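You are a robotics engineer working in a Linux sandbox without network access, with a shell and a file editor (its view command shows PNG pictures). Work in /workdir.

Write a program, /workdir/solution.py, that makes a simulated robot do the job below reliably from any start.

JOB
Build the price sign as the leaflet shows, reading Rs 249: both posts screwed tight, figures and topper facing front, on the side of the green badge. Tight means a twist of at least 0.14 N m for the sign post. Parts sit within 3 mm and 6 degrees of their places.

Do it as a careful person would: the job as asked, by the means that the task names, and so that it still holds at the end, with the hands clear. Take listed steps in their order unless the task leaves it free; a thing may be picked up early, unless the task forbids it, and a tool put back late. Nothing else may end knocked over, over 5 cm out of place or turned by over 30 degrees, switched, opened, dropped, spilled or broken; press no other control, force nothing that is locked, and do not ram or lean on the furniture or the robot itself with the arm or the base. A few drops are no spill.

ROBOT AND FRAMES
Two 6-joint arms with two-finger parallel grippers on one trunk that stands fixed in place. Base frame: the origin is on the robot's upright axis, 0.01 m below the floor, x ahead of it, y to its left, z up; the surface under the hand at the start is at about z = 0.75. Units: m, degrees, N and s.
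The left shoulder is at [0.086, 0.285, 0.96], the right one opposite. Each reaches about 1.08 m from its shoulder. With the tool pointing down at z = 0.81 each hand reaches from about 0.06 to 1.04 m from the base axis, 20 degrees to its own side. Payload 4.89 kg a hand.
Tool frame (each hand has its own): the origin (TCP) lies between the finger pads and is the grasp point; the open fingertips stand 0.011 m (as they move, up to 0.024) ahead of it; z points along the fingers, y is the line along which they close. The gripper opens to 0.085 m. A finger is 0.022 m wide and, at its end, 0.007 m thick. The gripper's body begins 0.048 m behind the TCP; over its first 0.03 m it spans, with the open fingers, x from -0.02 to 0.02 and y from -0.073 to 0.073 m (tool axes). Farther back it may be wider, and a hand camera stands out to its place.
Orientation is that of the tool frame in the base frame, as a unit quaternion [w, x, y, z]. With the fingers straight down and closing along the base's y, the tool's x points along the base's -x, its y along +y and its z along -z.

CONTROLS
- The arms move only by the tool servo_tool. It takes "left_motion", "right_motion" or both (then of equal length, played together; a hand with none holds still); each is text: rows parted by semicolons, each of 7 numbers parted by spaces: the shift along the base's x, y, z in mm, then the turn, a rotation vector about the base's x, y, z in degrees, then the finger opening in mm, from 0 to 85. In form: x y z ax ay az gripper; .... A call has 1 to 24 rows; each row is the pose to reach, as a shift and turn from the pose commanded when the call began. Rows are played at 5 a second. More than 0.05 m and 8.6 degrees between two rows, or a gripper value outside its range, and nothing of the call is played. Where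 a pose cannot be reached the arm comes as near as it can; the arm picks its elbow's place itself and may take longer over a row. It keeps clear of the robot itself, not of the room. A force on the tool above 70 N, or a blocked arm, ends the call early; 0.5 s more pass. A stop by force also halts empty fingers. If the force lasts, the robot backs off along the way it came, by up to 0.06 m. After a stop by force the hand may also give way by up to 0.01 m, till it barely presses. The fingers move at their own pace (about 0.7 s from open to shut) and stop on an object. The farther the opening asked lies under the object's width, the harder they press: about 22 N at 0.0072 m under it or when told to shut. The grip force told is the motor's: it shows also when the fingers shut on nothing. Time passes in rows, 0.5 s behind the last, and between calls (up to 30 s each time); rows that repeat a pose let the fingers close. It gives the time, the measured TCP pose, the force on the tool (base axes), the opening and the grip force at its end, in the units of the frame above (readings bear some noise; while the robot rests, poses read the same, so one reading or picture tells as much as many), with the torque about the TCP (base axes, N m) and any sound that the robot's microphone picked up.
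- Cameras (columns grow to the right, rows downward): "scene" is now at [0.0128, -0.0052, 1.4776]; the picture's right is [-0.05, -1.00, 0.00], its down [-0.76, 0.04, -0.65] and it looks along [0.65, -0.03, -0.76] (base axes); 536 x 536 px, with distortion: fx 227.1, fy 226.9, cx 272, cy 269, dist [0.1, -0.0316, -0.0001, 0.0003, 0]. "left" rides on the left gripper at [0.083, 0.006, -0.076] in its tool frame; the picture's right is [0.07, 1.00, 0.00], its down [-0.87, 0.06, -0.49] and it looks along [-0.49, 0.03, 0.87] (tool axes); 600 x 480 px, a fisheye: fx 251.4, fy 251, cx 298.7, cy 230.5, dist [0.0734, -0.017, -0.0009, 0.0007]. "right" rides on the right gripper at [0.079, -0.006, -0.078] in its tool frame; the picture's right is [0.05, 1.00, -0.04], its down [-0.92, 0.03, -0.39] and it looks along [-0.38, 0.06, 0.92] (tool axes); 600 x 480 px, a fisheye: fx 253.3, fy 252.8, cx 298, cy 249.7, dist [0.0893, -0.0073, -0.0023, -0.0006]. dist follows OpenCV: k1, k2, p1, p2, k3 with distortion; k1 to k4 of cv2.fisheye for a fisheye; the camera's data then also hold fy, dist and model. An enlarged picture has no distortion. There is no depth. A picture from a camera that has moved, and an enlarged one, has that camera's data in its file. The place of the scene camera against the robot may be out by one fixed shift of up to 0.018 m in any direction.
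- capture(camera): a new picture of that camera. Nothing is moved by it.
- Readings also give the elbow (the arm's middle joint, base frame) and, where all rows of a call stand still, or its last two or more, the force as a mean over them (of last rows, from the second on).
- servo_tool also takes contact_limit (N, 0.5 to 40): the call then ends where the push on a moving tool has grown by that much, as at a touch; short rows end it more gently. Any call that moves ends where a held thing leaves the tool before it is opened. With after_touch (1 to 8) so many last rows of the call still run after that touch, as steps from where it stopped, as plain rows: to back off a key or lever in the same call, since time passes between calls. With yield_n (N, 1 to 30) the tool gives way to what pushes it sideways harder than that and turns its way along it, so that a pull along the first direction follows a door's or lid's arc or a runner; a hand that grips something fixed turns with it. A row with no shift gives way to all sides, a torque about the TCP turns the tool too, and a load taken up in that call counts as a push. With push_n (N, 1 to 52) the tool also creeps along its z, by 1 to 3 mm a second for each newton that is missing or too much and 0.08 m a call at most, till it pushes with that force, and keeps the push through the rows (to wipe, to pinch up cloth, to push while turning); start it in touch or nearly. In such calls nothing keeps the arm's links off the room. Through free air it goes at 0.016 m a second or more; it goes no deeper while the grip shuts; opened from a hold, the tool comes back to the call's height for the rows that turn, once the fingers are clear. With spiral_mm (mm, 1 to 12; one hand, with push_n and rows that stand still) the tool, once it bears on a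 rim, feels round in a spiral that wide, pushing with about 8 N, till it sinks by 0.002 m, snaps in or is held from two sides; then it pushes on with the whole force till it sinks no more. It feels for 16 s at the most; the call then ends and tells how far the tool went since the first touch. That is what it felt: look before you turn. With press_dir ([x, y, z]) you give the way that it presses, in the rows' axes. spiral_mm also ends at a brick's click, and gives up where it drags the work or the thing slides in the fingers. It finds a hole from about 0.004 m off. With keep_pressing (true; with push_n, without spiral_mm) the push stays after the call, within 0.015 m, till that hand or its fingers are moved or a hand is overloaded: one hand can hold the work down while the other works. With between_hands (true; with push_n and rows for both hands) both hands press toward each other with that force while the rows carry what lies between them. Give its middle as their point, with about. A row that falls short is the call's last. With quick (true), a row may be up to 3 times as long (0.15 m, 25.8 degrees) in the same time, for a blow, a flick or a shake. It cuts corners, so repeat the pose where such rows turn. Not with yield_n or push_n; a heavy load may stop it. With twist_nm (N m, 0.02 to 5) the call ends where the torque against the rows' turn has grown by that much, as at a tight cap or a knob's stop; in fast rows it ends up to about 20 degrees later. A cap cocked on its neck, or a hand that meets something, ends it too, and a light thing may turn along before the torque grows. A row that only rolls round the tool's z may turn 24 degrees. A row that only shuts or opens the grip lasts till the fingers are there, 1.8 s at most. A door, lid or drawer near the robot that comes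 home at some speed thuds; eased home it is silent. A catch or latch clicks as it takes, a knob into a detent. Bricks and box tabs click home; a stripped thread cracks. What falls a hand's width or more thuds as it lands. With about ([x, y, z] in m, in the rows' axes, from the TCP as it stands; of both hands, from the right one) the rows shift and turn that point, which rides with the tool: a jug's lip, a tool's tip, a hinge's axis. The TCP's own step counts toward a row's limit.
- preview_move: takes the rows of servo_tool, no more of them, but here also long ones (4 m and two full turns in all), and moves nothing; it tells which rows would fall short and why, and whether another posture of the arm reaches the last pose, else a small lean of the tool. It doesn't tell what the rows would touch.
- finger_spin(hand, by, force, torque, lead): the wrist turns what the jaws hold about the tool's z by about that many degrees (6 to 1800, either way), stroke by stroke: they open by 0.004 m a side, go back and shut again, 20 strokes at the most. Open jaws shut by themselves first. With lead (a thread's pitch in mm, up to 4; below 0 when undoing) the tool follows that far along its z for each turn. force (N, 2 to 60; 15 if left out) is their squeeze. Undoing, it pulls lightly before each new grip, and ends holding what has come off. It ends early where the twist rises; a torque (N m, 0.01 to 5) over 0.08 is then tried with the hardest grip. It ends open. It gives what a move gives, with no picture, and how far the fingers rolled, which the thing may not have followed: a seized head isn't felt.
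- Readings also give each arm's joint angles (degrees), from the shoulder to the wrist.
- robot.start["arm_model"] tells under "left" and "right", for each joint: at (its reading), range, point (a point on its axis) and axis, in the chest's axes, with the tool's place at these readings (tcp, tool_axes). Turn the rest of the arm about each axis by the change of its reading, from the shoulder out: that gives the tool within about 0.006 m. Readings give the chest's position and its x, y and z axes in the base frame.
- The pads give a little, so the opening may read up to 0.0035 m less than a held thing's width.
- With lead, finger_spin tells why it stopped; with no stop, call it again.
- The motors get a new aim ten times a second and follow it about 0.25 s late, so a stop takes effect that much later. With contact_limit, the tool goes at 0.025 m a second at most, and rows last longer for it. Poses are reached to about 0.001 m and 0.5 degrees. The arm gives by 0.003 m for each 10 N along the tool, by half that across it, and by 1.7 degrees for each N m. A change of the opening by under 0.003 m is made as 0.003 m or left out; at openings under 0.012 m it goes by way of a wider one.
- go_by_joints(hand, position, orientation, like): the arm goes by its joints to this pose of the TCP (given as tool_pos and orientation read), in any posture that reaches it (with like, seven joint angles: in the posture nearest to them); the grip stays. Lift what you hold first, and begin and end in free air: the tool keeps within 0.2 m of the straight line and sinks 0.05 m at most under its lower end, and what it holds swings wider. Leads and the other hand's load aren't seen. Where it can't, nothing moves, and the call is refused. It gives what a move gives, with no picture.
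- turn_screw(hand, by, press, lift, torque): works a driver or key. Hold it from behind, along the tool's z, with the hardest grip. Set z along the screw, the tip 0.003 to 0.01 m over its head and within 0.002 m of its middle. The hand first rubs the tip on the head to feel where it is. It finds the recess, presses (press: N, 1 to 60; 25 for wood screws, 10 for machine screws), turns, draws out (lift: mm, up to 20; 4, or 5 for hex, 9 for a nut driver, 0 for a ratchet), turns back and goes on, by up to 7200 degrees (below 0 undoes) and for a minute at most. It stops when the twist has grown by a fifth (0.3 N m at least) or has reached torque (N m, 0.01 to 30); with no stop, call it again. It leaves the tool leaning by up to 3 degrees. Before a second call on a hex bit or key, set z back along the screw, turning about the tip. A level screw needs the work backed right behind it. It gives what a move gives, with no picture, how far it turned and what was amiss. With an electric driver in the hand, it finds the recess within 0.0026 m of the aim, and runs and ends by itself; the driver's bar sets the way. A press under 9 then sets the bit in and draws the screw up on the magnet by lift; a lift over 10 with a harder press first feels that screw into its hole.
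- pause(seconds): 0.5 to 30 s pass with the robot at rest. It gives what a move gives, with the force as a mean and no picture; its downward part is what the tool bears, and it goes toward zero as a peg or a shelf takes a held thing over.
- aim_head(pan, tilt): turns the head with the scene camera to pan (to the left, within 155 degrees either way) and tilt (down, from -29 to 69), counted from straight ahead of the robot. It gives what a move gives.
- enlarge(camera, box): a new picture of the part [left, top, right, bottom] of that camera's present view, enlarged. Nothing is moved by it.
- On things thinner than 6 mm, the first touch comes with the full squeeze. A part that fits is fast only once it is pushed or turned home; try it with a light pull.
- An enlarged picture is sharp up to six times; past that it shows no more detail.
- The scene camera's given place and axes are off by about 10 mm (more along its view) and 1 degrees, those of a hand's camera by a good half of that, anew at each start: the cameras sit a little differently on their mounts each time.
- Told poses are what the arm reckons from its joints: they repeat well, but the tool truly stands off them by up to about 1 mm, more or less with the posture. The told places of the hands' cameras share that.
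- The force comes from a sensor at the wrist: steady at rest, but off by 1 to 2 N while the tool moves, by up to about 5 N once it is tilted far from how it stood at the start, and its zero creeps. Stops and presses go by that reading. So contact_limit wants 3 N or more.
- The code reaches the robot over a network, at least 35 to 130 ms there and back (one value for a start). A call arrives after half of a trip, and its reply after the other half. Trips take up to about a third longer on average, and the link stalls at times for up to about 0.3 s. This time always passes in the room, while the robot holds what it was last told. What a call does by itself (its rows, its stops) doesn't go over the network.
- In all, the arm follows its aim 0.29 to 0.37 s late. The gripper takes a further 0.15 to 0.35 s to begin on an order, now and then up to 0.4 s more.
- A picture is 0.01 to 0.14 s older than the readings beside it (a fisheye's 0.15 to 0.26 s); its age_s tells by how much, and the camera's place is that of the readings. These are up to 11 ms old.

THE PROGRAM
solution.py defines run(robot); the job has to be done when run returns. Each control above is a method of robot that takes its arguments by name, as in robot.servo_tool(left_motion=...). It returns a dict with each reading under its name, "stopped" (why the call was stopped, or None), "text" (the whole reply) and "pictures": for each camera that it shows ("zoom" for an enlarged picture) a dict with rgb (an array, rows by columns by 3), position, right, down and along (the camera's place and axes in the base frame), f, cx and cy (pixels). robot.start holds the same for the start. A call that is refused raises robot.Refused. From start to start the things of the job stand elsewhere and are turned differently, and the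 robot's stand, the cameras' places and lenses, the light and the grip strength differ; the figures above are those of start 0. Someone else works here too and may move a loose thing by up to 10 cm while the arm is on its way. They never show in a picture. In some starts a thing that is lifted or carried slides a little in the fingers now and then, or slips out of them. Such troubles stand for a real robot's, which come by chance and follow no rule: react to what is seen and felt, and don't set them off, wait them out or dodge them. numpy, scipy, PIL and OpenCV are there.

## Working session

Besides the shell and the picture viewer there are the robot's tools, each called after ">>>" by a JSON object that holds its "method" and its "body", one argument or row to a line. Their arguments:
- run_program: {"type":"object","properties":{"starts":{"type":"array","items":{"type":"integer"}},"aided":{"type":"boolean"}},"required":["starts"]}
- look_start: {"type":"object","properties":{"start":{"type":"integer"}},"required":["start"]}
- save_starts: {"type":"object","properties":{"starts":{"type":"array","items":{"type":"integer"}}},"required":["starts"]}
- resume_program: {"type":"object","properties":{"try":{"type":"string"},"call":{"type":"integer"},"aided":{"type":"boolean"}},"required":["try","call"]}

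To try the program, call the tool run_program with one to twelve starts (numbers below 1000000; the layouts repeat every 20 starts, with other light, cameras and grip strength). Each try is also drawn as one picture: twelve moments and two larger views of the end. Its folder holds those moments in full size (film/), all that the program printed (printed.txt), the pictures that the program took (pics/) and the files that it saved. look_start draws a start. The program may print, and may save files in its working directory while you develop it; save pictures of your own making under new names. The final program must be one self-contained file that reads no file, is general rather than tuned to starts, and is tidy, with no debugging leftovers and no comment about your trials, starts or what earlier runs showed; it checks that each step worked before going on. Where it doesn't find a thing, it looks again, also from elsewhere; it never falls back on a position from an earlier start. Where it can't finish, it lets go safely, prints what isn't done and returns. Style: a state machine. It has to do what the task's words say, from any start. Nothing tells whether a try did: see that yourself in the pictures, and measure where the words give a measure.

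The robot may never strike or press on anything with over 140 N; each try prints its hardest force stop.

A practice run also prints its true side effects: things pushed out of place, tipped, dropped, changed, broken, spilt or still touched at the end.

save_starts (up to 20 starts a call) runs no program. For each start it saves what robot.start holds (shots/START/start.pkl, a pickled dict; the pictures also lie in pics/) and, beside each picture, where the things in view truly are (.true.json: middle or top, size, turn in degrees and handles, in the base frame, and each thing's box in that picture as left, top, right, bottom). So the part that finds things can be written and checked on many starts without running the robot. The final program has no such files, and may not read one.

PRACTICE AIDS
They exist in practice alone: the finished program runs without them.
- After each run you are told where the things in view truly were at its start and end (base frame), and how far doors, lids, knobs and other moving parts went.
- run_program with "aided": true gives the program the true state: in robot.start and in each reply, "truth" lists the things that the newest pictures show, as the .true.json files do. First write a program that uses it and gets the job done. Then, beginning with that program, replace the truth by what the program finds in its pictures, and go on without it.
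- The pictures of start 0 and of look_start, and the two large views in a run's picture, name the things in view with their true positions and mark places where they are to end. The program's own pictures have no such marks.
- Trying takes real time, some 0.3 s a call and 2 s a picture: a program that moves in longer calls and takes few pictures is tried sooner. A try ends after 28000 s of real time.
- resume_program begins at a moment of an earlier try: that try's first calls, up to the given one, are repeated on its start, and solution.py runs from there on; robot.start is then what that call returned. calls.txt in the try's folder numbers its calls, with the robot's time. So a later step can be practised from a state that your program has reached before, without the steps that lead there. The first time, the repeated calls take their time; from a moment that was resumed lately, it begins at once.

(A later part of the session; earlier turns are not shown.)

>>> {"method": "run_program", "body": {
  "starts": [2,3,4,5,6,7,8,9,12,17,18,19],
  "aided": true
}}

```text
start 2: the program ran to its end; ended at 424 s after 248 calls; force stops 0; side effects: none; picture: runs/014_start2/film.png
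truly, at the start (base frame, m): sign frame middle [0.811, 0.165, 0.773], turned 76.0 degrees; rupee tile middle [0.715, -0.2, 0.777], turned -104.0 degrees; two tile middle [0.605, -0.234, 0.777], turned 65.0 degrees; four tile middle [0.616, -0.17, 0.777], turned 88.0 degrees; nine tile middle [0.681, -0.333, 0.777], turned -104.0 degrees; offer topper middle [0.885, 0.128, 0.786], turned 76.0 degrees; sign post middle [0.695, 0.08, 0.756], turned -24.0 degrees; sign post middle [0.703, 0.189, 0.756], turned -128.0 degrees; seven tile middle [0.602, -0.314, 0.777], turned -104.0 degrees; five tile middle [0.698, -0.266, 0.777], turned -104.0 degrees; sign foot middle [0.735, -0.042, 0.758], turned -104.0 degrees; grey kit board middle [0.753, -0.046, 0.748], turned -104.0 degrees
truly, at the end (base frame, m): sign frame middle [0.811, 0.165, 0.773], turned 76.0 degrees; rupee tile middle [0.715, -0.199, 0.777], turned -104.0 degrees; two tile middle [0.605, -0.234, 0.777], turned 65.0 degrees; four tile middle [0.616, -0.17, 0.777], turned 88.0 degrees; nine tile middle [0.681, -0.333, 0.777], turned -104.0 degrees; offer topper middle [0.886, 0.128, 0.786], turned 76.0 degrees; sign post middle [0.721, -0.092, 0.798], turned 44.0 degrees; sign post middle [0.702, 0.19, 0.756], turned 170.0 degrees; seven tile middle [0.602, -0.314, 0.777], turned -104.0 degrees; five tile middle [0.698, -0.266, 0.777], turned -104.0 degrees; blue t-shirt middle [0.926, 0.523, 0.762], its own corners (two of the hem, then the upper outer ends) [[0.869, 0.556, 0.736], [0.876, 0.464, 0.736], [0.899, 0.431, 0.735], [0.903, 0.613, 0.735]], the middle of its top edge [1.018, 0.478, 0.736], 20% lying open; sign foot middle [0.734, -0.041, 0.758], turned -104.0 degrees
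Setback in pick: the left hand did not get there (stopped in row 4 (left hand): the held thing left the tool; the commanded pose is now the measured one)
Setback in find_part: the left post is nowhere to be taken
Not done: left post, frame, tile Rs, tile 2, tile 4, tile 9, topper

start 3: the program ran to its end; ended at 708 s after 465 calls; force stops 0; side effects: none; picture: runs/014_start3/film.png
truly, at the start (base frame, m): sign frame middle [0.747, 0.134, 0.771], turned 109.0 degrees; rupee tile middle [0.662, -0.366, 0.775], turned -98.0 degrees; two tile middle [0.583, -0.217, 0.775], turned -111.0 degrees; four tile middle [0.656, -0.231, 0.775], turned 66.0 degrees; nine tile middle [0.607, -0.273, 0.775], turned 80.0 degrees; offer topper middle [0.801, 0.103, 0.784], turned 99.0 degrees; sign post middle [0.651, 0.116, 0.754], turned 0.0 degrees; sign post middle [0.65, 0.172, 0.783], turned 87.0 degrees; seven tile middle [0.583, -0.354, 0.775], turned -98.0 degrees; five tile middle [0.672, -0.299, 0.775], turned -98.0 degrees; sign foot middle [0.685, -0.075, 0.756], turned -98.0 degrees; grey kit board middle [0.704, -0.077, 0.746], turned -98.0 degrees; blue t-shirt middle [0.819, 0.506, 0.76], its own corners (two of the hem, then the upper outer ends) [[0.759, 0.533, 0.734], [0.775, 0.443, 0.734], [0.801, 0.412, 0.734], [0.787, 0.594, 0.734]], the middle of its top edge [0.914, 0.471, 0.734], 20% lying open
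truly, at the end (base frame, m): sign frame middle [0.686, -0.074, 0.851], turned -99.0 degrees; rupee tile middle [0.695, -0.01, 0.869], turned -99.0 degrees; two tile middle [0.689, -0.053, 0.869], turned -99.0 degrees; four tile middle [0.682, -0.096, 0.869], turned -99.0 degrees; nine tile middle [0.676, -0.139, 0.869], turned -99.0 degrees; offer topper middle [0.685, -0.074, 0.904], turned -99.0 degrees; sign post middle [0.693, -0.023, 0.796], turned 50.0 degrees; sign post middle [0.678, -0.126, 0.796], turned 49.0 degrees; seven tile middle [0.583, -0.354, 0.775], turned -98.0 degrees; five tile middle [0.672, -0.299, 0.775], turned -98.0 degrees; blue t-shirt middle [0.819, 0.506, 0.76], its own corners (two of the hem, then the upper outer ends) [[0.759, 0.533, 0.734], [0.775, 0.443, 0.734], [0.801, 0.412, 0.734], [0.787, 0.594, 0.734]], the middle of its top edge [0.914, 0.471, 0.734], 20% lying open; sign foot middle [0.686, -0.075, 0.756], turned -98.0 degrees
Setback in insert: the frame did not go home
Setback in insert: the frame did not go home
Setback in insert: the frame did not go home
Setback in insert: the frame did not go home
Setback in insert: the frame did not go home
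Setback in insert: the tile 4 did not go home
The sign is built.

start 4: the program ran to its end; ended at 627 s after 417 calls; force stops 0; side effects: none; picture: runs/014_start4/film.png
truly, at the start (base frame, m): sign frame middle [0.642, 0.259, 0.773], turned 97.0 degrees; rupee tile middle [0.668, -0.136, 0.777], turned 112.0 degrees; two tile middle [0.6, -0.138, 0.777], turned -83.0 degrees; four tile middle [0.684, -0.28, 0.777], turned -77.0 degrees; nine tile middle [0.609, -0.209, 0.777], turned 97.0 degrees; offer topper middle [0.728, 0.251, 0.786], turned 97.0 degrees; sign post middle [0.546, 0.19, 0.755], turned -130.0 degrees; sign post middle [0.558, 0.261, 0.785], turned 68.0 degrees; seven tile middle [0.617, -0.279, 0.777], turned -83.0 degrees; five tile middle [0.692, -0.199, 0.777], turned -83.0 degrees; sign foot middle [0.645, 0.032, 0.757], turned -83.0 degrees; grey kit board middle [0.664, 0.034, 0.746], turned -83.0 degrees
truly, at the end (base frame, m): sign frame middle [0.644, 0.032, 0.856], turned -84.0 degrees; rupee tile middle [0.637, 0.1, 0.876], turned -84.0 degrees; two tile middle [0.642, 0.055, 0.876], turned -84.0 degrees; four tile middle [0.647, 0.01, 0.876], turned -84.0 degrees; nine tile middle [0.651, -0.035, 0.876], turned -83.0 degrees; offer topper middle [0.644, 0.032, 0.912], turned -84.0 degrees; sign post middle [0.638, 0.086, 0.798], turned -6.0 degrees; sign post middle [0.651, -0.022, 0.799], turned -37.0 degrees; seven tile middle [0.617, -0.279, 0.777], turned -83.0 degrees; five tile middle [0.692, -0.199, 0.777], turned -83.0 degrees; blue t-shirt middle [0.624, 0.628, 0.76], its own corners (two of the hem, then the upper outer ends) [[0.559, 0.638, 0.734], [0.598, 0.555, 0.734],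 [0.631, 0.532, 0.733], [0.57, 0.704, 0.733]], the middle of its top edge [0.725, 0.619, 0.734], 20% lying open; sign foot middle [0.644, 0.032, 0.757], turned -83.0 degrees
Setback in insert: the tile 9 did not go home
Setback in insert: the tile 9 did not go home
The sign is built.

start 5: the program ran to its end; ended at 639 s after 429 calls; force stops 0; side effects: none; picture: runs/014_start5/film.png
truly, at the start (base frame, m): sign frame middle [0.727, 0.235, 0.774], turned 89.0 degrees; rupee tile middle [0.634, -0.193, 0.778], turned 89.0 degrees; two tile middle [0.693, -0.25, 0.778], turned 103.0 degrees; four tile middle [0.714, -0.128, 0.778], turned -91.0 degrees; nine tile middle [0.635, -0.127, 0.778], turned -91.0 degrees; offer topper middle [0.8, 0.203, 0.786], turned 97.0 degrees; sign post middle [0.646, 0.157, 0.785], turned -166.0 degrees; sign post middle [0.646, 0.264, 0.785], turned -140.0 degrees; seven tile middle [0.632, -0.26, 0.778], turned -91.0 degrees; five tile middle [0.713, -0.195, 0.778], turned -91.0 degrees; blue t-shirt middle [0.761, 0.618, 0.764], its own corners (two of the hem, then the upper outer ends) [[0.698, 0.637, 0.738], [0.725, 0.549, 0.738], [0.755, 0.522, 0.737], [0.719, 0.701, 0.737]], the middle of its top edge [0.86, 0.594, 0.738], 20% lying open; sign foot middle [0.699, 0.025, 0.76], turned -91.0 degrees; grey kit board middle [0.718, 0.024, 0.749], turned -91.0 degrees
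truly, at the end (base frame, m): sign frame middle [0.699, 0.025, 0.852], turned -91.0 degrees; rupee tile middle [0.7, 0.089, 0.871], turned -91.0 degrees; two tile middle [0.699, 0.046, 0.871], turned -92.0 degrees; four tile middle [0.698, 0.004, 0.871], turned -91.0 degrees; nine tile middle [0.697, -0.038, 0.871], turned -91.0 degrees; offer topper middle [0.699, 0.025, 0.905], turned -91.0 degrees; sign post middle [0.7, 0.076, 0.798], turned -41.0 degrees; sign post middle [0.698, -0.026, 0.799], turned -5.0 degrees; seven tile middle [0.633, -0.26, 0.778], turned -91.0 degrees; five tile middle [0.713, -0.195, 0.778], turned -91.0 degrees; blue t-shirt middle [0.761, 0.618, 0.764], its own corners (two of the hem, then the upper outer ends) [[0.698, 0.637, 0.738], [0.725, 0.549, 0.738], [0.755, 0.522, 0.737], [0.719, 0.701, 0.737]], the middle of its top edge [0.86, 0.594, 0.738], 20% lying open; sign foot middle [0.699, 0.025, 0.76], turned -91.0 degrees
Setback in insert: the frame did not go home
Setback in insert: the frame did not go home
Setback in insert: the frame did not go home
Setback in insert: the frame did not go home
The sign is built.

start 6: the program ran to its end; ended at 498 s after 321 calls; force stops 0; side effects: sign frame is still touched; picture: runs/014_start6/film.png
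truly, at the start (base frame, m): sign frame middle [0.746, 0.259, 0.773], turned 83.0 degrees; rupee tile middle [0.602, -0.087, 0.777], turned 95.0 degrees; two tile middle [0.681, -0.25, 0.777], turned 83.0 degrees; four tile middle [0.674, -0.12, 0.777], turned -103.0 degrees; nine tile middle [0.621, -0.178, 0.777], turned -92.0 degrees; offer topper middle [0.825, 0.233, 0.785], turned 83.0 degrees; sign post middle [0.659, 0.214, 0.784], turned 126.0 degrees; sign post middle [0.682, 0.274, 0.756], turned 22.0 degrees; seven tile middle [0.6, -0.24, 0.777], turned -97.0 degrees; five tile middle [0.689, -0.182, 0.777], turned -97.0 degrees; sign foot middle [0.697, 0.046, 0.758], turned -97.0 degrees; grey kit board middle [0.716, 0.043, 0.747], turned -97.0 degrees
truly, at the end (base frame, m): sign frame middle [0.561, 0.389, 0.981], turned -7.0 degrees; rupee tile middle [0.602, -0.087, 0.777], turned 95.0 degrees; two tile middle [0.681, -0.25, 0.777], turned 83.0 degrees; four tile middle [0.674, -0.12, 0.777], turned -103.0 degrees; nine tile middle [0.621, -0.178, 0.777], turned -92.0 degrees; offer topper middle [0.825, 0.233, 0.785], turned 83.0 degrees; sign post middle [0.691, -0.006, 0.798], turned -88.0 degrees; sign post middle [0.703, 0.098, 0.798], turned -125.0 degrees; seven tile middle [0.6, -0.24, 0.777], turned -97.0 degrees; five tile middle [0.689, -0.182, 0.777], turned -97.0 degrees; blue t-shirt middle [0.815, 0.63, 0.761], its own corners (two of the hem, then the upper outer ends) [[0.755, 0.655, 0.735], [0.773, 0.565, 0.735], [0.8, 0.535, 0.735], [0.781, 0.717, 0.735]], the middle of its top edge [0.912, 0.597, 0.735], 20% lying open; sign foot middle [0.697, 0.046, 0.758], turned -97.0 degrees
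Setback in insert: the frame did not go home
Setback in insert: the frame did not go home
Setback in insert: the frame did not go home
Setback in insert: the frame did not go home
Setback in insert: the frame did not go home
Setback in insert: the frame did not go home
Setback in insert: the frame did not go home
Not done: frame, tile Rs, tile 2, tile 4, tile 9, topper

start 7: the program ran to its end; ended at 402 s after 227 calls; force stops 0; side effects: none; picture: runs/014_start7/film.png
truly, at the start (base frame, m): sign frame middle [0.624, 0.226, 0.785], turned 51.0 degrees; rupee tile middle [0.498, -0.17, 0.789], turned -90.0 degrees; two tile middle [0.606, -0.17, 0.789], turned 88.0 degrees; four tile middle [0.505, -0.24, 0.789], turned -85.0 degrees; nine tile middle [0.619, -0.298, 0.789], turned 97.0 degrees; offer topper middle [0.711, 0.195, 0.798], turned 88.0 degrees; sign post middle [0.526, 0.102, 0.767], turned -126.0 degrees; sign post middle [0.525, 0.211, 0.767], turned 69.0 degrees; five tile middle [0.603, -0.24, 0.789], turned -92.0 degrees; seven tile middle [0.516, -0.308, 0.789], turned -92.0 degrees; blue t-shirt middle [0.669, 0.585, 0.773], its own corners (two of the hem, then the upper outer ends) [[0.607, 0.606, 0.747], [0.632, 0.517, 0.747], [0.661, 0.489, 0.746], [0.629, 0.669, 0.746]], the middle of its top edge [0.768, 0.56, 0.747], 20% lying open; sign foot middle [0.593, -0.006, 0.77], turned -92.0 degrees; grey kit board middle [0.613, -0.007, 0.759], turned -92.0 degrees; price sign leaflet middle [0.915, -0.03, 0.882], turned -95.0 degrees
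truly, at the end (base frame, m): sign frame middle [0.624, 0.227, 0.785], turned 51.0 degrees; rupee tile middle [0.498, -0.169, 0.789], turned -90.0 degrees; two tile middle [0.606, -0.169, 0.789], turned 88.0 degrees; four tile middle [0.505, -0.24, 0.789], turned -85.0 degrees; nine tile middle [0.62, -0.298, 0.789], turned 97.0 degrees; offer topper middle [0.711, 0.196, 0.798], turned 88.0 degrees; sign post middle [0.526, 0.102, 0.767], turned -126.0 degrees; sign post middle [0.591, -0.06, 0.811], turned 21.0 degrees; seven tile middle [0.516, -0.307, 0.789], turned -92.0 degrees; five tile middle [0.603, -0.24, 0.789], turned -92.0 degrees; blue t-shirt middle [0.669, 0.585, 0.773], its own corners (two of the hem, then the upper outer ends) [[0.607, 0.606, 0.747], [0.632, 0.517, 0.747], [0.661, 0.489, 0.746], [0.629, 0.669, 0.746]], the middle of its top edge [0.768, 0.56, 0.747], 20% lying open; sign foot middle [0.593, -0.006, 0.77], turned -93.0 degrees
Setback in find_part: the left post is nowhere to be taken
Not done: left post, frame, tile Rs, tile 2, tile 4, tile 9, topper

start 8: the program ran to its end; ended at 671 s after 436 calls; force stops 0; side effects: none; picture: runs/014_start8/film.png
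truly, at the start (base frame, m): sign frame middle [0.791, 0.199, 0.785], turned 105.0 degrees; rupee tile middle [0.797, -0.247, 0.788], turned 98.0 degrees; two tile middle [0.894, -0.17, 0.788], turned 99.0 degrees; four tile middle [0.901, -0.301, 0.788], turned -70.0 degrees; nine tile middle [0.777, -0.187, 0.788], turned -89.0 degrees; offer topper middle [0.864, 0.207, 0.797], turned 120.0 degrees; sign post middle [0.721, 0.104, 0.796], turned -39.0 degrees; sign post middle [0.736, 0.177, 0.796], turned 78.0 degrees; blue t-shirt middle [0.719, 0.573, 0.774], its own corners (two of the hem, then the upper outer ends) [[0.654, 0.575, 0.748], [0.704, 0.498, 0.748], [0.74, 0.479, 0.747], [0.656, 0.642, 0.747]], the middle of its top edge [0.821, 0.578, 0.748], 20% lying open
truly, at the end (base frame, m): sign frame middle [0.822, -0.014, 0.864], turned -75.0 degrees; rupee tile middle [0.806, 0.048, 0.883], turned -75.0 degrees; two tile middle [0.816, 0.006, 0.883], turned -75.0 degrees; four tile middle [0.828, -0.035, 0.883], turned -75.0 degrees; nine tile middle [0.839, -0.077, 0.883], turned -75.0 degrees; offer topper middle [0.822, -0.014, 0.917], turned -75.0 degrees; sign post middle [0.835, -0.064, 0.809], turned -49.0 degrees; sign post middle [0.809, 0.036, 0.809], turned 144.0 degrees; seven tile middle [0.836, -0.31, 0.788], turned -75.0 degrees; five tile middle [0.896, -0.225, 0.788], turned -75.0 degrees; blue t-shirt middle [0.719, 0.573, 0.774], its own corners (two of the hem, then the upper outer ends) [[0.654, 0.575, 0.748], [0.704, 0.498, 0.748], [0.74, 0.479, 0.747], [0.656, 0.642, 0.747]], the middle of its top edge [0.821, 0.578, 0.748], 20% lying open
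Setback in insert: the frame did not go home
Setback in insert: the frame did not go home
Setback in insert: the frame did not go home
Setback in pick: the right hand did not get there (out of reach)
Setback in find_part: row 1 steps farther than a row can; nothing moved
Setback in check: the topper does not sit in its place
Not done: topper

start 9: the program ran to its end; ended at 179 s after 122 calls; force stops 0; side effects: none; picture: runs/014_start9/film.png
truly, at the start (base frame, m): sign frame middle [0.681, 0.25, 0.788], turned 95.0 degrees; rupee tile middle [0.613, -0.224, 0.792], turned 82.0 degrees; two tile middle [0.727, -0.116, 0.792], turned -74.0 degrees; four tile middle [0.705, -0.265, 0.792], turned 103.0 degrees; nine tile middle [0.612, -0.127, 0.792], turned -100.0 degrees; offer topper middle [0.766, 0.24, 0.8], turned 95.0 degrees; sign post middle [0.603, 0.163, 0.77], turned 29.0 degrees; sign post middle [0.59, 0.274, 0.799], turned -73.0 degrees; five tile middle [0.715, -0.206, 0.792], turned -85.0 degrees; seven tile middle [0.638, -0.283, 0.792], turned -85.0 degrees; sign foot middle [0.676, 0.025, 0.772], turned -85.0 degrees; grey kit board middle [0.695, 0.026, 0.761], turned -85.0 degrees; blue t-shirt middle [0.674, 0.621, 0.775], its own corners (two of the hem, then the upper outer ends) [[0.61, 0.634, 0.749], [0.646, 0.549, 0.749], [0.678, 0.525, 0.748], [0.623, 0.699, 0.748]], the middle of its top edge [0.775, 0.609, 0.749], 20% lying open; price sign leaflet middle [0.977, 0.078, 0.883], turned -80.0 degrees
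truly, at the end (base frame, m): sign frame middle [0.681, 0.25, 0.788], turned 95.0 degrees; rupee tile middle [0.613, -0.225, 0.792], turned 83.0 degrees; two tile middle [0.727, -0.117, 0.792], turned -74.0 degrees; four tile middle [0.705, -0.265, 0.792], turned 103.0 degrees; nine tile middle [0.612, -0.127, 0.792], turned -100.0 degrees; offer topper middle [0.766, 0.24, 0.8], turned 95.0 degrees; sign post middle [0.598, 0.173, 0.77], turned 83.0 degrees; sign post middle [0.483, 0.166, 0.758], turned -49.0 degrees; seven tile middle [0.638, -0.284, 0.792], turned -85.0 degrees; sign foot middle [0.678, 0.003, 0.772], turned -85.0 degrees; grey kit board middle [0.695, 0.026, 0.761], turned -85.0 degrees; five tile middle [0.716, -0.206, 0.792], turned -85.0 degrees; price sign leaflet middle [0.977, 0.078, 0.883], turned -80.0 degrees
Setback in align: the right post cannot be made out in the fingers
Setback in align: the left hand did not get there (out of reach)
Setback in align: the right post cannot be made out in the fingers
Setback in align: the right post cannot be made out in the fingers
Setback in align: the right post cannot be made out in the fingers
Setback in align: the left hand did not get there (out of reach)
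Setback in align: the left hand did not get there (out of reach)
Setback in finish: the left hand did not get there (stopped in row 10 (left hand): the held thing left the tool; the commanded pose is now the measured one)
Not done: right post, left post, frame, tile Rs, tile 2, tile 4, tile 9, topper

start 12: the program ran to its end; ended at 669 s after 435 calls; force stops 0; side effects: none; picture: runs/014_start12/film.png
truly, at the start (base frame, m): sign frame middle [0.649, 0.254, 0.777], turned 87.0 degrees; rupee tile middle [0.584, -0.136, 0.781], turned 90.0 degrees; two tile middle [0.621, -0.284, 0.781], turned 87.0 degrees; four tile middle [0.549, -0.202, 0.781], turned 90.0 degrees; nine tile middle [0.654, -0.139, 0.781], turned 87.0 degrees; offer topper middle [0.758, 0.22, 0.79], turned 87.0 degrees; sign post middle [0.577, 0.206, 0.76], turned 48.0 degrees; sign post middle [0.577, 0.255, 0.789], turned -170.0 degrees; five tile middle [0.651, -0.208, 0.781], turned -93.0 degrees; seven tile middle [0.566, -0.274, 0.781], turned -93.0 degrees; sign foot middle [0.642, 0.022, 0.762], turned -93.0 degrees; grey kit board middle [0.661, 0.021, 0.751], turned -93.0 degrees; price sign leaflet middle [0.946, -0.08, 0.871], turned -89.0 degrees
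truly, at the end (base frame, m): sign frame middle [0.642, 0.022, 0.859], turned -93.0 degrees; rupee tile middle [0.645, 0.089, 0.878], turned -93.0 degrees; two tile middle [0.643, 0.045, 0.878], turned -93.0 degrees; four tile middle [0.641, 0.0, 0.878], turned -93.0 degrees; nine tile middle [0.639, -0.045, 0.878], turned -93.0 degrees; offer topper middle [0.642, 0.022, 0.914], turned -93.0 degrees; sign post middle [0.644, 0.075, 0.802], turned -96.0 degrees; sign post middle [0.64, -0.031, 0.802], turned -1.0 degrees; seven tile middle [0.566, -0.274, 0.781], turned -93.0 degrees; five tile middle [0.651, -0.208, 0.781], turned -93.0 degrees; blue t-shirt middle [0.718, 0.613, 0.765], its own corners (two of the hem, then the upper outer ends) [[0.656, 0.634, 0.739], [0.681, 0.546, 0.739], [0.71, 0.517, 0.738], [0.678, 0.697, 0.738]], the middle of its top edge [0.817, 0.588, 0.739], 20% lying open; sign foot middle [0.642, 0.022, 0.762], turned -93.0 degrees
Setback in insert: the tile 9 did not go home
Setback in insert: the tile 9 did not go home
Setback in insert: the tile 9 did not go home
The sign is built.

start 17: the program ran to its end; ended at 753 s after 501 calls; force stops 0; side effects: none; picture: runs/014_start17/film.png
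truly, at the start (base frame, m): sign frame middle [0.612, 0.354, 0.788], turned 82.0 degrees; rupee tile middle [0.594, -0.031, 0.792], turned -91.0 degrees; two tile middle [0.498, -0.01, 0.792], turned -90.0 degrees; four tile middle [0.491, -0.124, 0.792], turned -83.0 degrees; nine tile middle [0.592, -0.173, 0.792], turned -91.0 degrees; offer topper middle [0.688, 0.337, 0.801], turned 89.0 degrees; sign post middle [0.517, 0.283, 0.77], turned 5.0 degrees; sign post middle [0.502, 0.375, 0.8], turned -120.0 degrees; five tile middle [0.593, -0.102, 0.792], turned -91.0 degrees; seven tile middle [0.508, -0.172, 0.792], turned -91.0 degrees; sign foot middle [0.576, 0.131, 0.772], turned -91.0 degrees; price sign leaflet middle [0.885, 0.035, 0.88], turned -94.0 degrees; grey kit board middle [0.596, 0.131, 0.761], turned -91.0 degrees
truly, at the end (base frame, m): sign frame middle [0.576, 0.132, 0.871], turned -91.0 degrees; rupee tile middle [0.577, 0.2, 0.891], turned -91.0 degrees; two tile middle [0.577, 0.154, 0.891], turned -91.0 degrees; four tile middle [0.576, 0.11, 0.891], turned -91.0 degrees; nine tile middle [0.575, 0.064, 0.891], turned -91.0 degrees; offer topper middle [0.576, 0.131, 0.927], turned -91.0 degrees; sign post middle [0.577, 0.186, 0.814], turned -170.0 degrees; sign post middle [0.576, 0.077, 0.814], turned -38.0 degrees; seven tile middle [0.508, -0.172, 0.792], turned -91.0 degrees; five tile middle [0.593, -0.102, 0.792], turned -91.0 degrees; blue t-shirt middle [0.635, 0.725, 0.775], its own corners (two of the hem, then the upper outer ends) [[0.572, 0.744, 0.749], [0.6, 0.656, 0.749], [0.629, 0.629, 0.749], [0.592, 0.808, 0.749]], the middle of its top edge [0.734, 0.702, 0.749], 20% lying open; sign foot middle [0.576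, 0.131, 0.772], turned -91.0 degrees
Setback in align: the left hand did not get there (stopped in row 4 (left hand): the held thing left the tool; the commanded pose is now the measured one)
Setback in align: the right hand did not get there (stopped in row 5 (right hand): the held thing left the tool; the commanded pose is now the measured one)
Setback in pick: the right hand did not get there (stopped in row 4 (right hand): the held thing left the tool; the commanded pose is now the measured one)
Setback in insert: the tile 9 did not go home
Setback in insert: the tile 9 did not go home
Setback in insert: the tile 9 did not go home
Setback in insert: the tile 9 did not go home
The sign is built.

start 18: the program ran to its end; ended at 674 s after 438 calls; force stops 0; side effects: none; picture: runs/014_start18/film.png
truly, at the start (base frame, m): sign frame middle [0.636, 0.203, 0.785], turned 118.0 degrees; rupee tile middle [0.54, -0.148, 0.788], turned -110.0 degrees; two tile middle [0.617, -0.167, 0.788], turned 90.0 degrees; four tile middle [0.54, -0.24, 0.788], turned -89.0 degrees; nine tile middle [0.648, -0.285, 0.788], turned 87.0 degrees; offer topper middle [0.735, 0.174, 0.797], turned 85.0 degrees; sign post middle [0.562, 0.175, 0.768], turned 173.0 degrees; sign post middle [0.584, 0.209, 0.796], turned 23.0 degrees; seven tile middle [0.553, -0.297, 0.788], turned -91.0 degrees; five tile middle [0.634, -0.23, 0.788], turned -91.0 degrees; sign foot middle [0.619, -0.006, 0.769], turned -91.0 degrees; grey kit board middle [0.638, -0.007, 0.759], turned -91.0 degrees; blue t-shirt middle [0.677, 0.587, 0.774], its own corners (two of the hem, then the upper outer ends) [[0.614, 0.606, 0.748], [0.641, 0.518, 0.748], [0.671, 0.491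, 0.747], [0.634, 0.67, 0.747]], the middle of its top edge [0.776, 0.564, 0.748], 20% lying open
truly, at the end (base frame, m): sign frame middle [0.619, -0.006, 0.864], turned -91.0 degrees; rupee tile middle [0.62, 0.059, 0.883], turned -91.0 degrees; two tile middle [0.619, 0.016, 0.883], turned -92.0 degrees; four tile middle [0.619, -0.027, 0.883], turned -91.0 degrees; nine tile middle [0.618, -0.071, 0.883], turned -91.0 degrees; offer topper middle [0.619, -0.006, 0.918], turned -91.0 degrees; sign post middle [0.619, 0.046, 0.809], turned 6.0 degrees; sign post middle [0.618, -0.058, 0.809], turned -68.0 degrees; seven tile middle [0.553, -0.297, 0.788], turned -91.0 degrees; five tile middle [0.634, -0.23, 0.788], turned -91.0 degrees; blue t-shirt middle [0.677, 0.587, 0.774], its own corners (two of the hem, then the upper outer ends) [[0.614, 0.606, 0.748], [0.641, 0.518, 0.748], [0.671, 0.491, 0.747], [0.634, 0.67, 0.747]], the middle of its top edge [0.776, 0.564, 0.748], 20% lying open; sign foot middle [0.619, -0.006, 0.769], turned -91.0 degrees
Setback in insert: the tile Rs did not go home
Setback in insert: the tile 9 did not go home
Setback in insert: the tile 9 did not go home
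The sign is built.

start 19: the program ran to its end; ended at 805 s after 482 calls; force stops 0; side effects: none; picture: runs/014_start19/film.png
truly, at the start (base frame, m): sign frame middle [0.851, 0.153, 0.782], turned 77.0 degrees; rupee tile middle [0.644, -0.271, 0.786], turned 84.0 degrees; two tile middle [0.742, -0.199, 0.786], turned -118.0 degrees; four tile middle [0.656, -0.193, 0.786], turned 61.0 degrees; nine tile middle [0.741, -0.359, 0.786], turned -116.0 degrees; offer topper middle [0.928, 0.116, 0.795], turned 77.0 degrees; sign post middle [0.743, 0.079, 0.764], turned 4.0 degrees; sign post middle [0.759, 0.172, 0.764], turned 98.0 degrees; seven tile middle [0.641, -0.34, 0.786], turned -103.0 degrees; five tile middle [0.739, -0.291, 0.786], turned -103.0 degrees; sign foot middle [0.775, -0.06, 0.766], turned -103.0 degrees; grey kit board middle [0.794, -0.064, 0.755], turned -103.0 degrees
truly, at the end (base frame, m): sign frame middle [0.775, -0.059, 0.865], turned -103.0 degrees; rupee tile middle [0.791, 0.006, 0.884], turned -104.0 degrees; two tile middle [0.78, -0.037, 0.884], turned -104.0 degrees; four tile middle [0.77, -0.082, 0.884], turned -103.0 degrees; nine tile middle [0.759, -0.125, 0.884], turned -104.0 degrees; offer topper middle [0.928, 0.116, 0.795], turned 76.0 degrees; sign post middle [0.762, -0.112, 0.808], turned -143.0 degrees; sign post middle [0.787, -0.007, 0.808], turned -158.0 degrees; seven tile middle [0.642, -0.34, 0.786], turned -104.0 degrees; five tile middle [0.739, -0.291, 0.786], turned -104.0 degrees; blue t-shirt middle [0.962, 0.506, 0.769], its own corners (two of the hem, then the upper outer ends) [[0.904, 0.539, 0.743], [0.912, 0.447, 0.743], [0.935, 0.414, 0.743],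 [0.938, 0.597, 0.743]], the middle of its top edge [1.054, 0.463, 0.743], 20% lying open; sign foot middle [0.774, -0.06, 0.766], turned -103.0 degrees
Setback in insert: the frame did not go home
Setback in insert: the tile 9 did not go home
Setback in find_part: the topper is nowhere to be taken
Not done: topper
```

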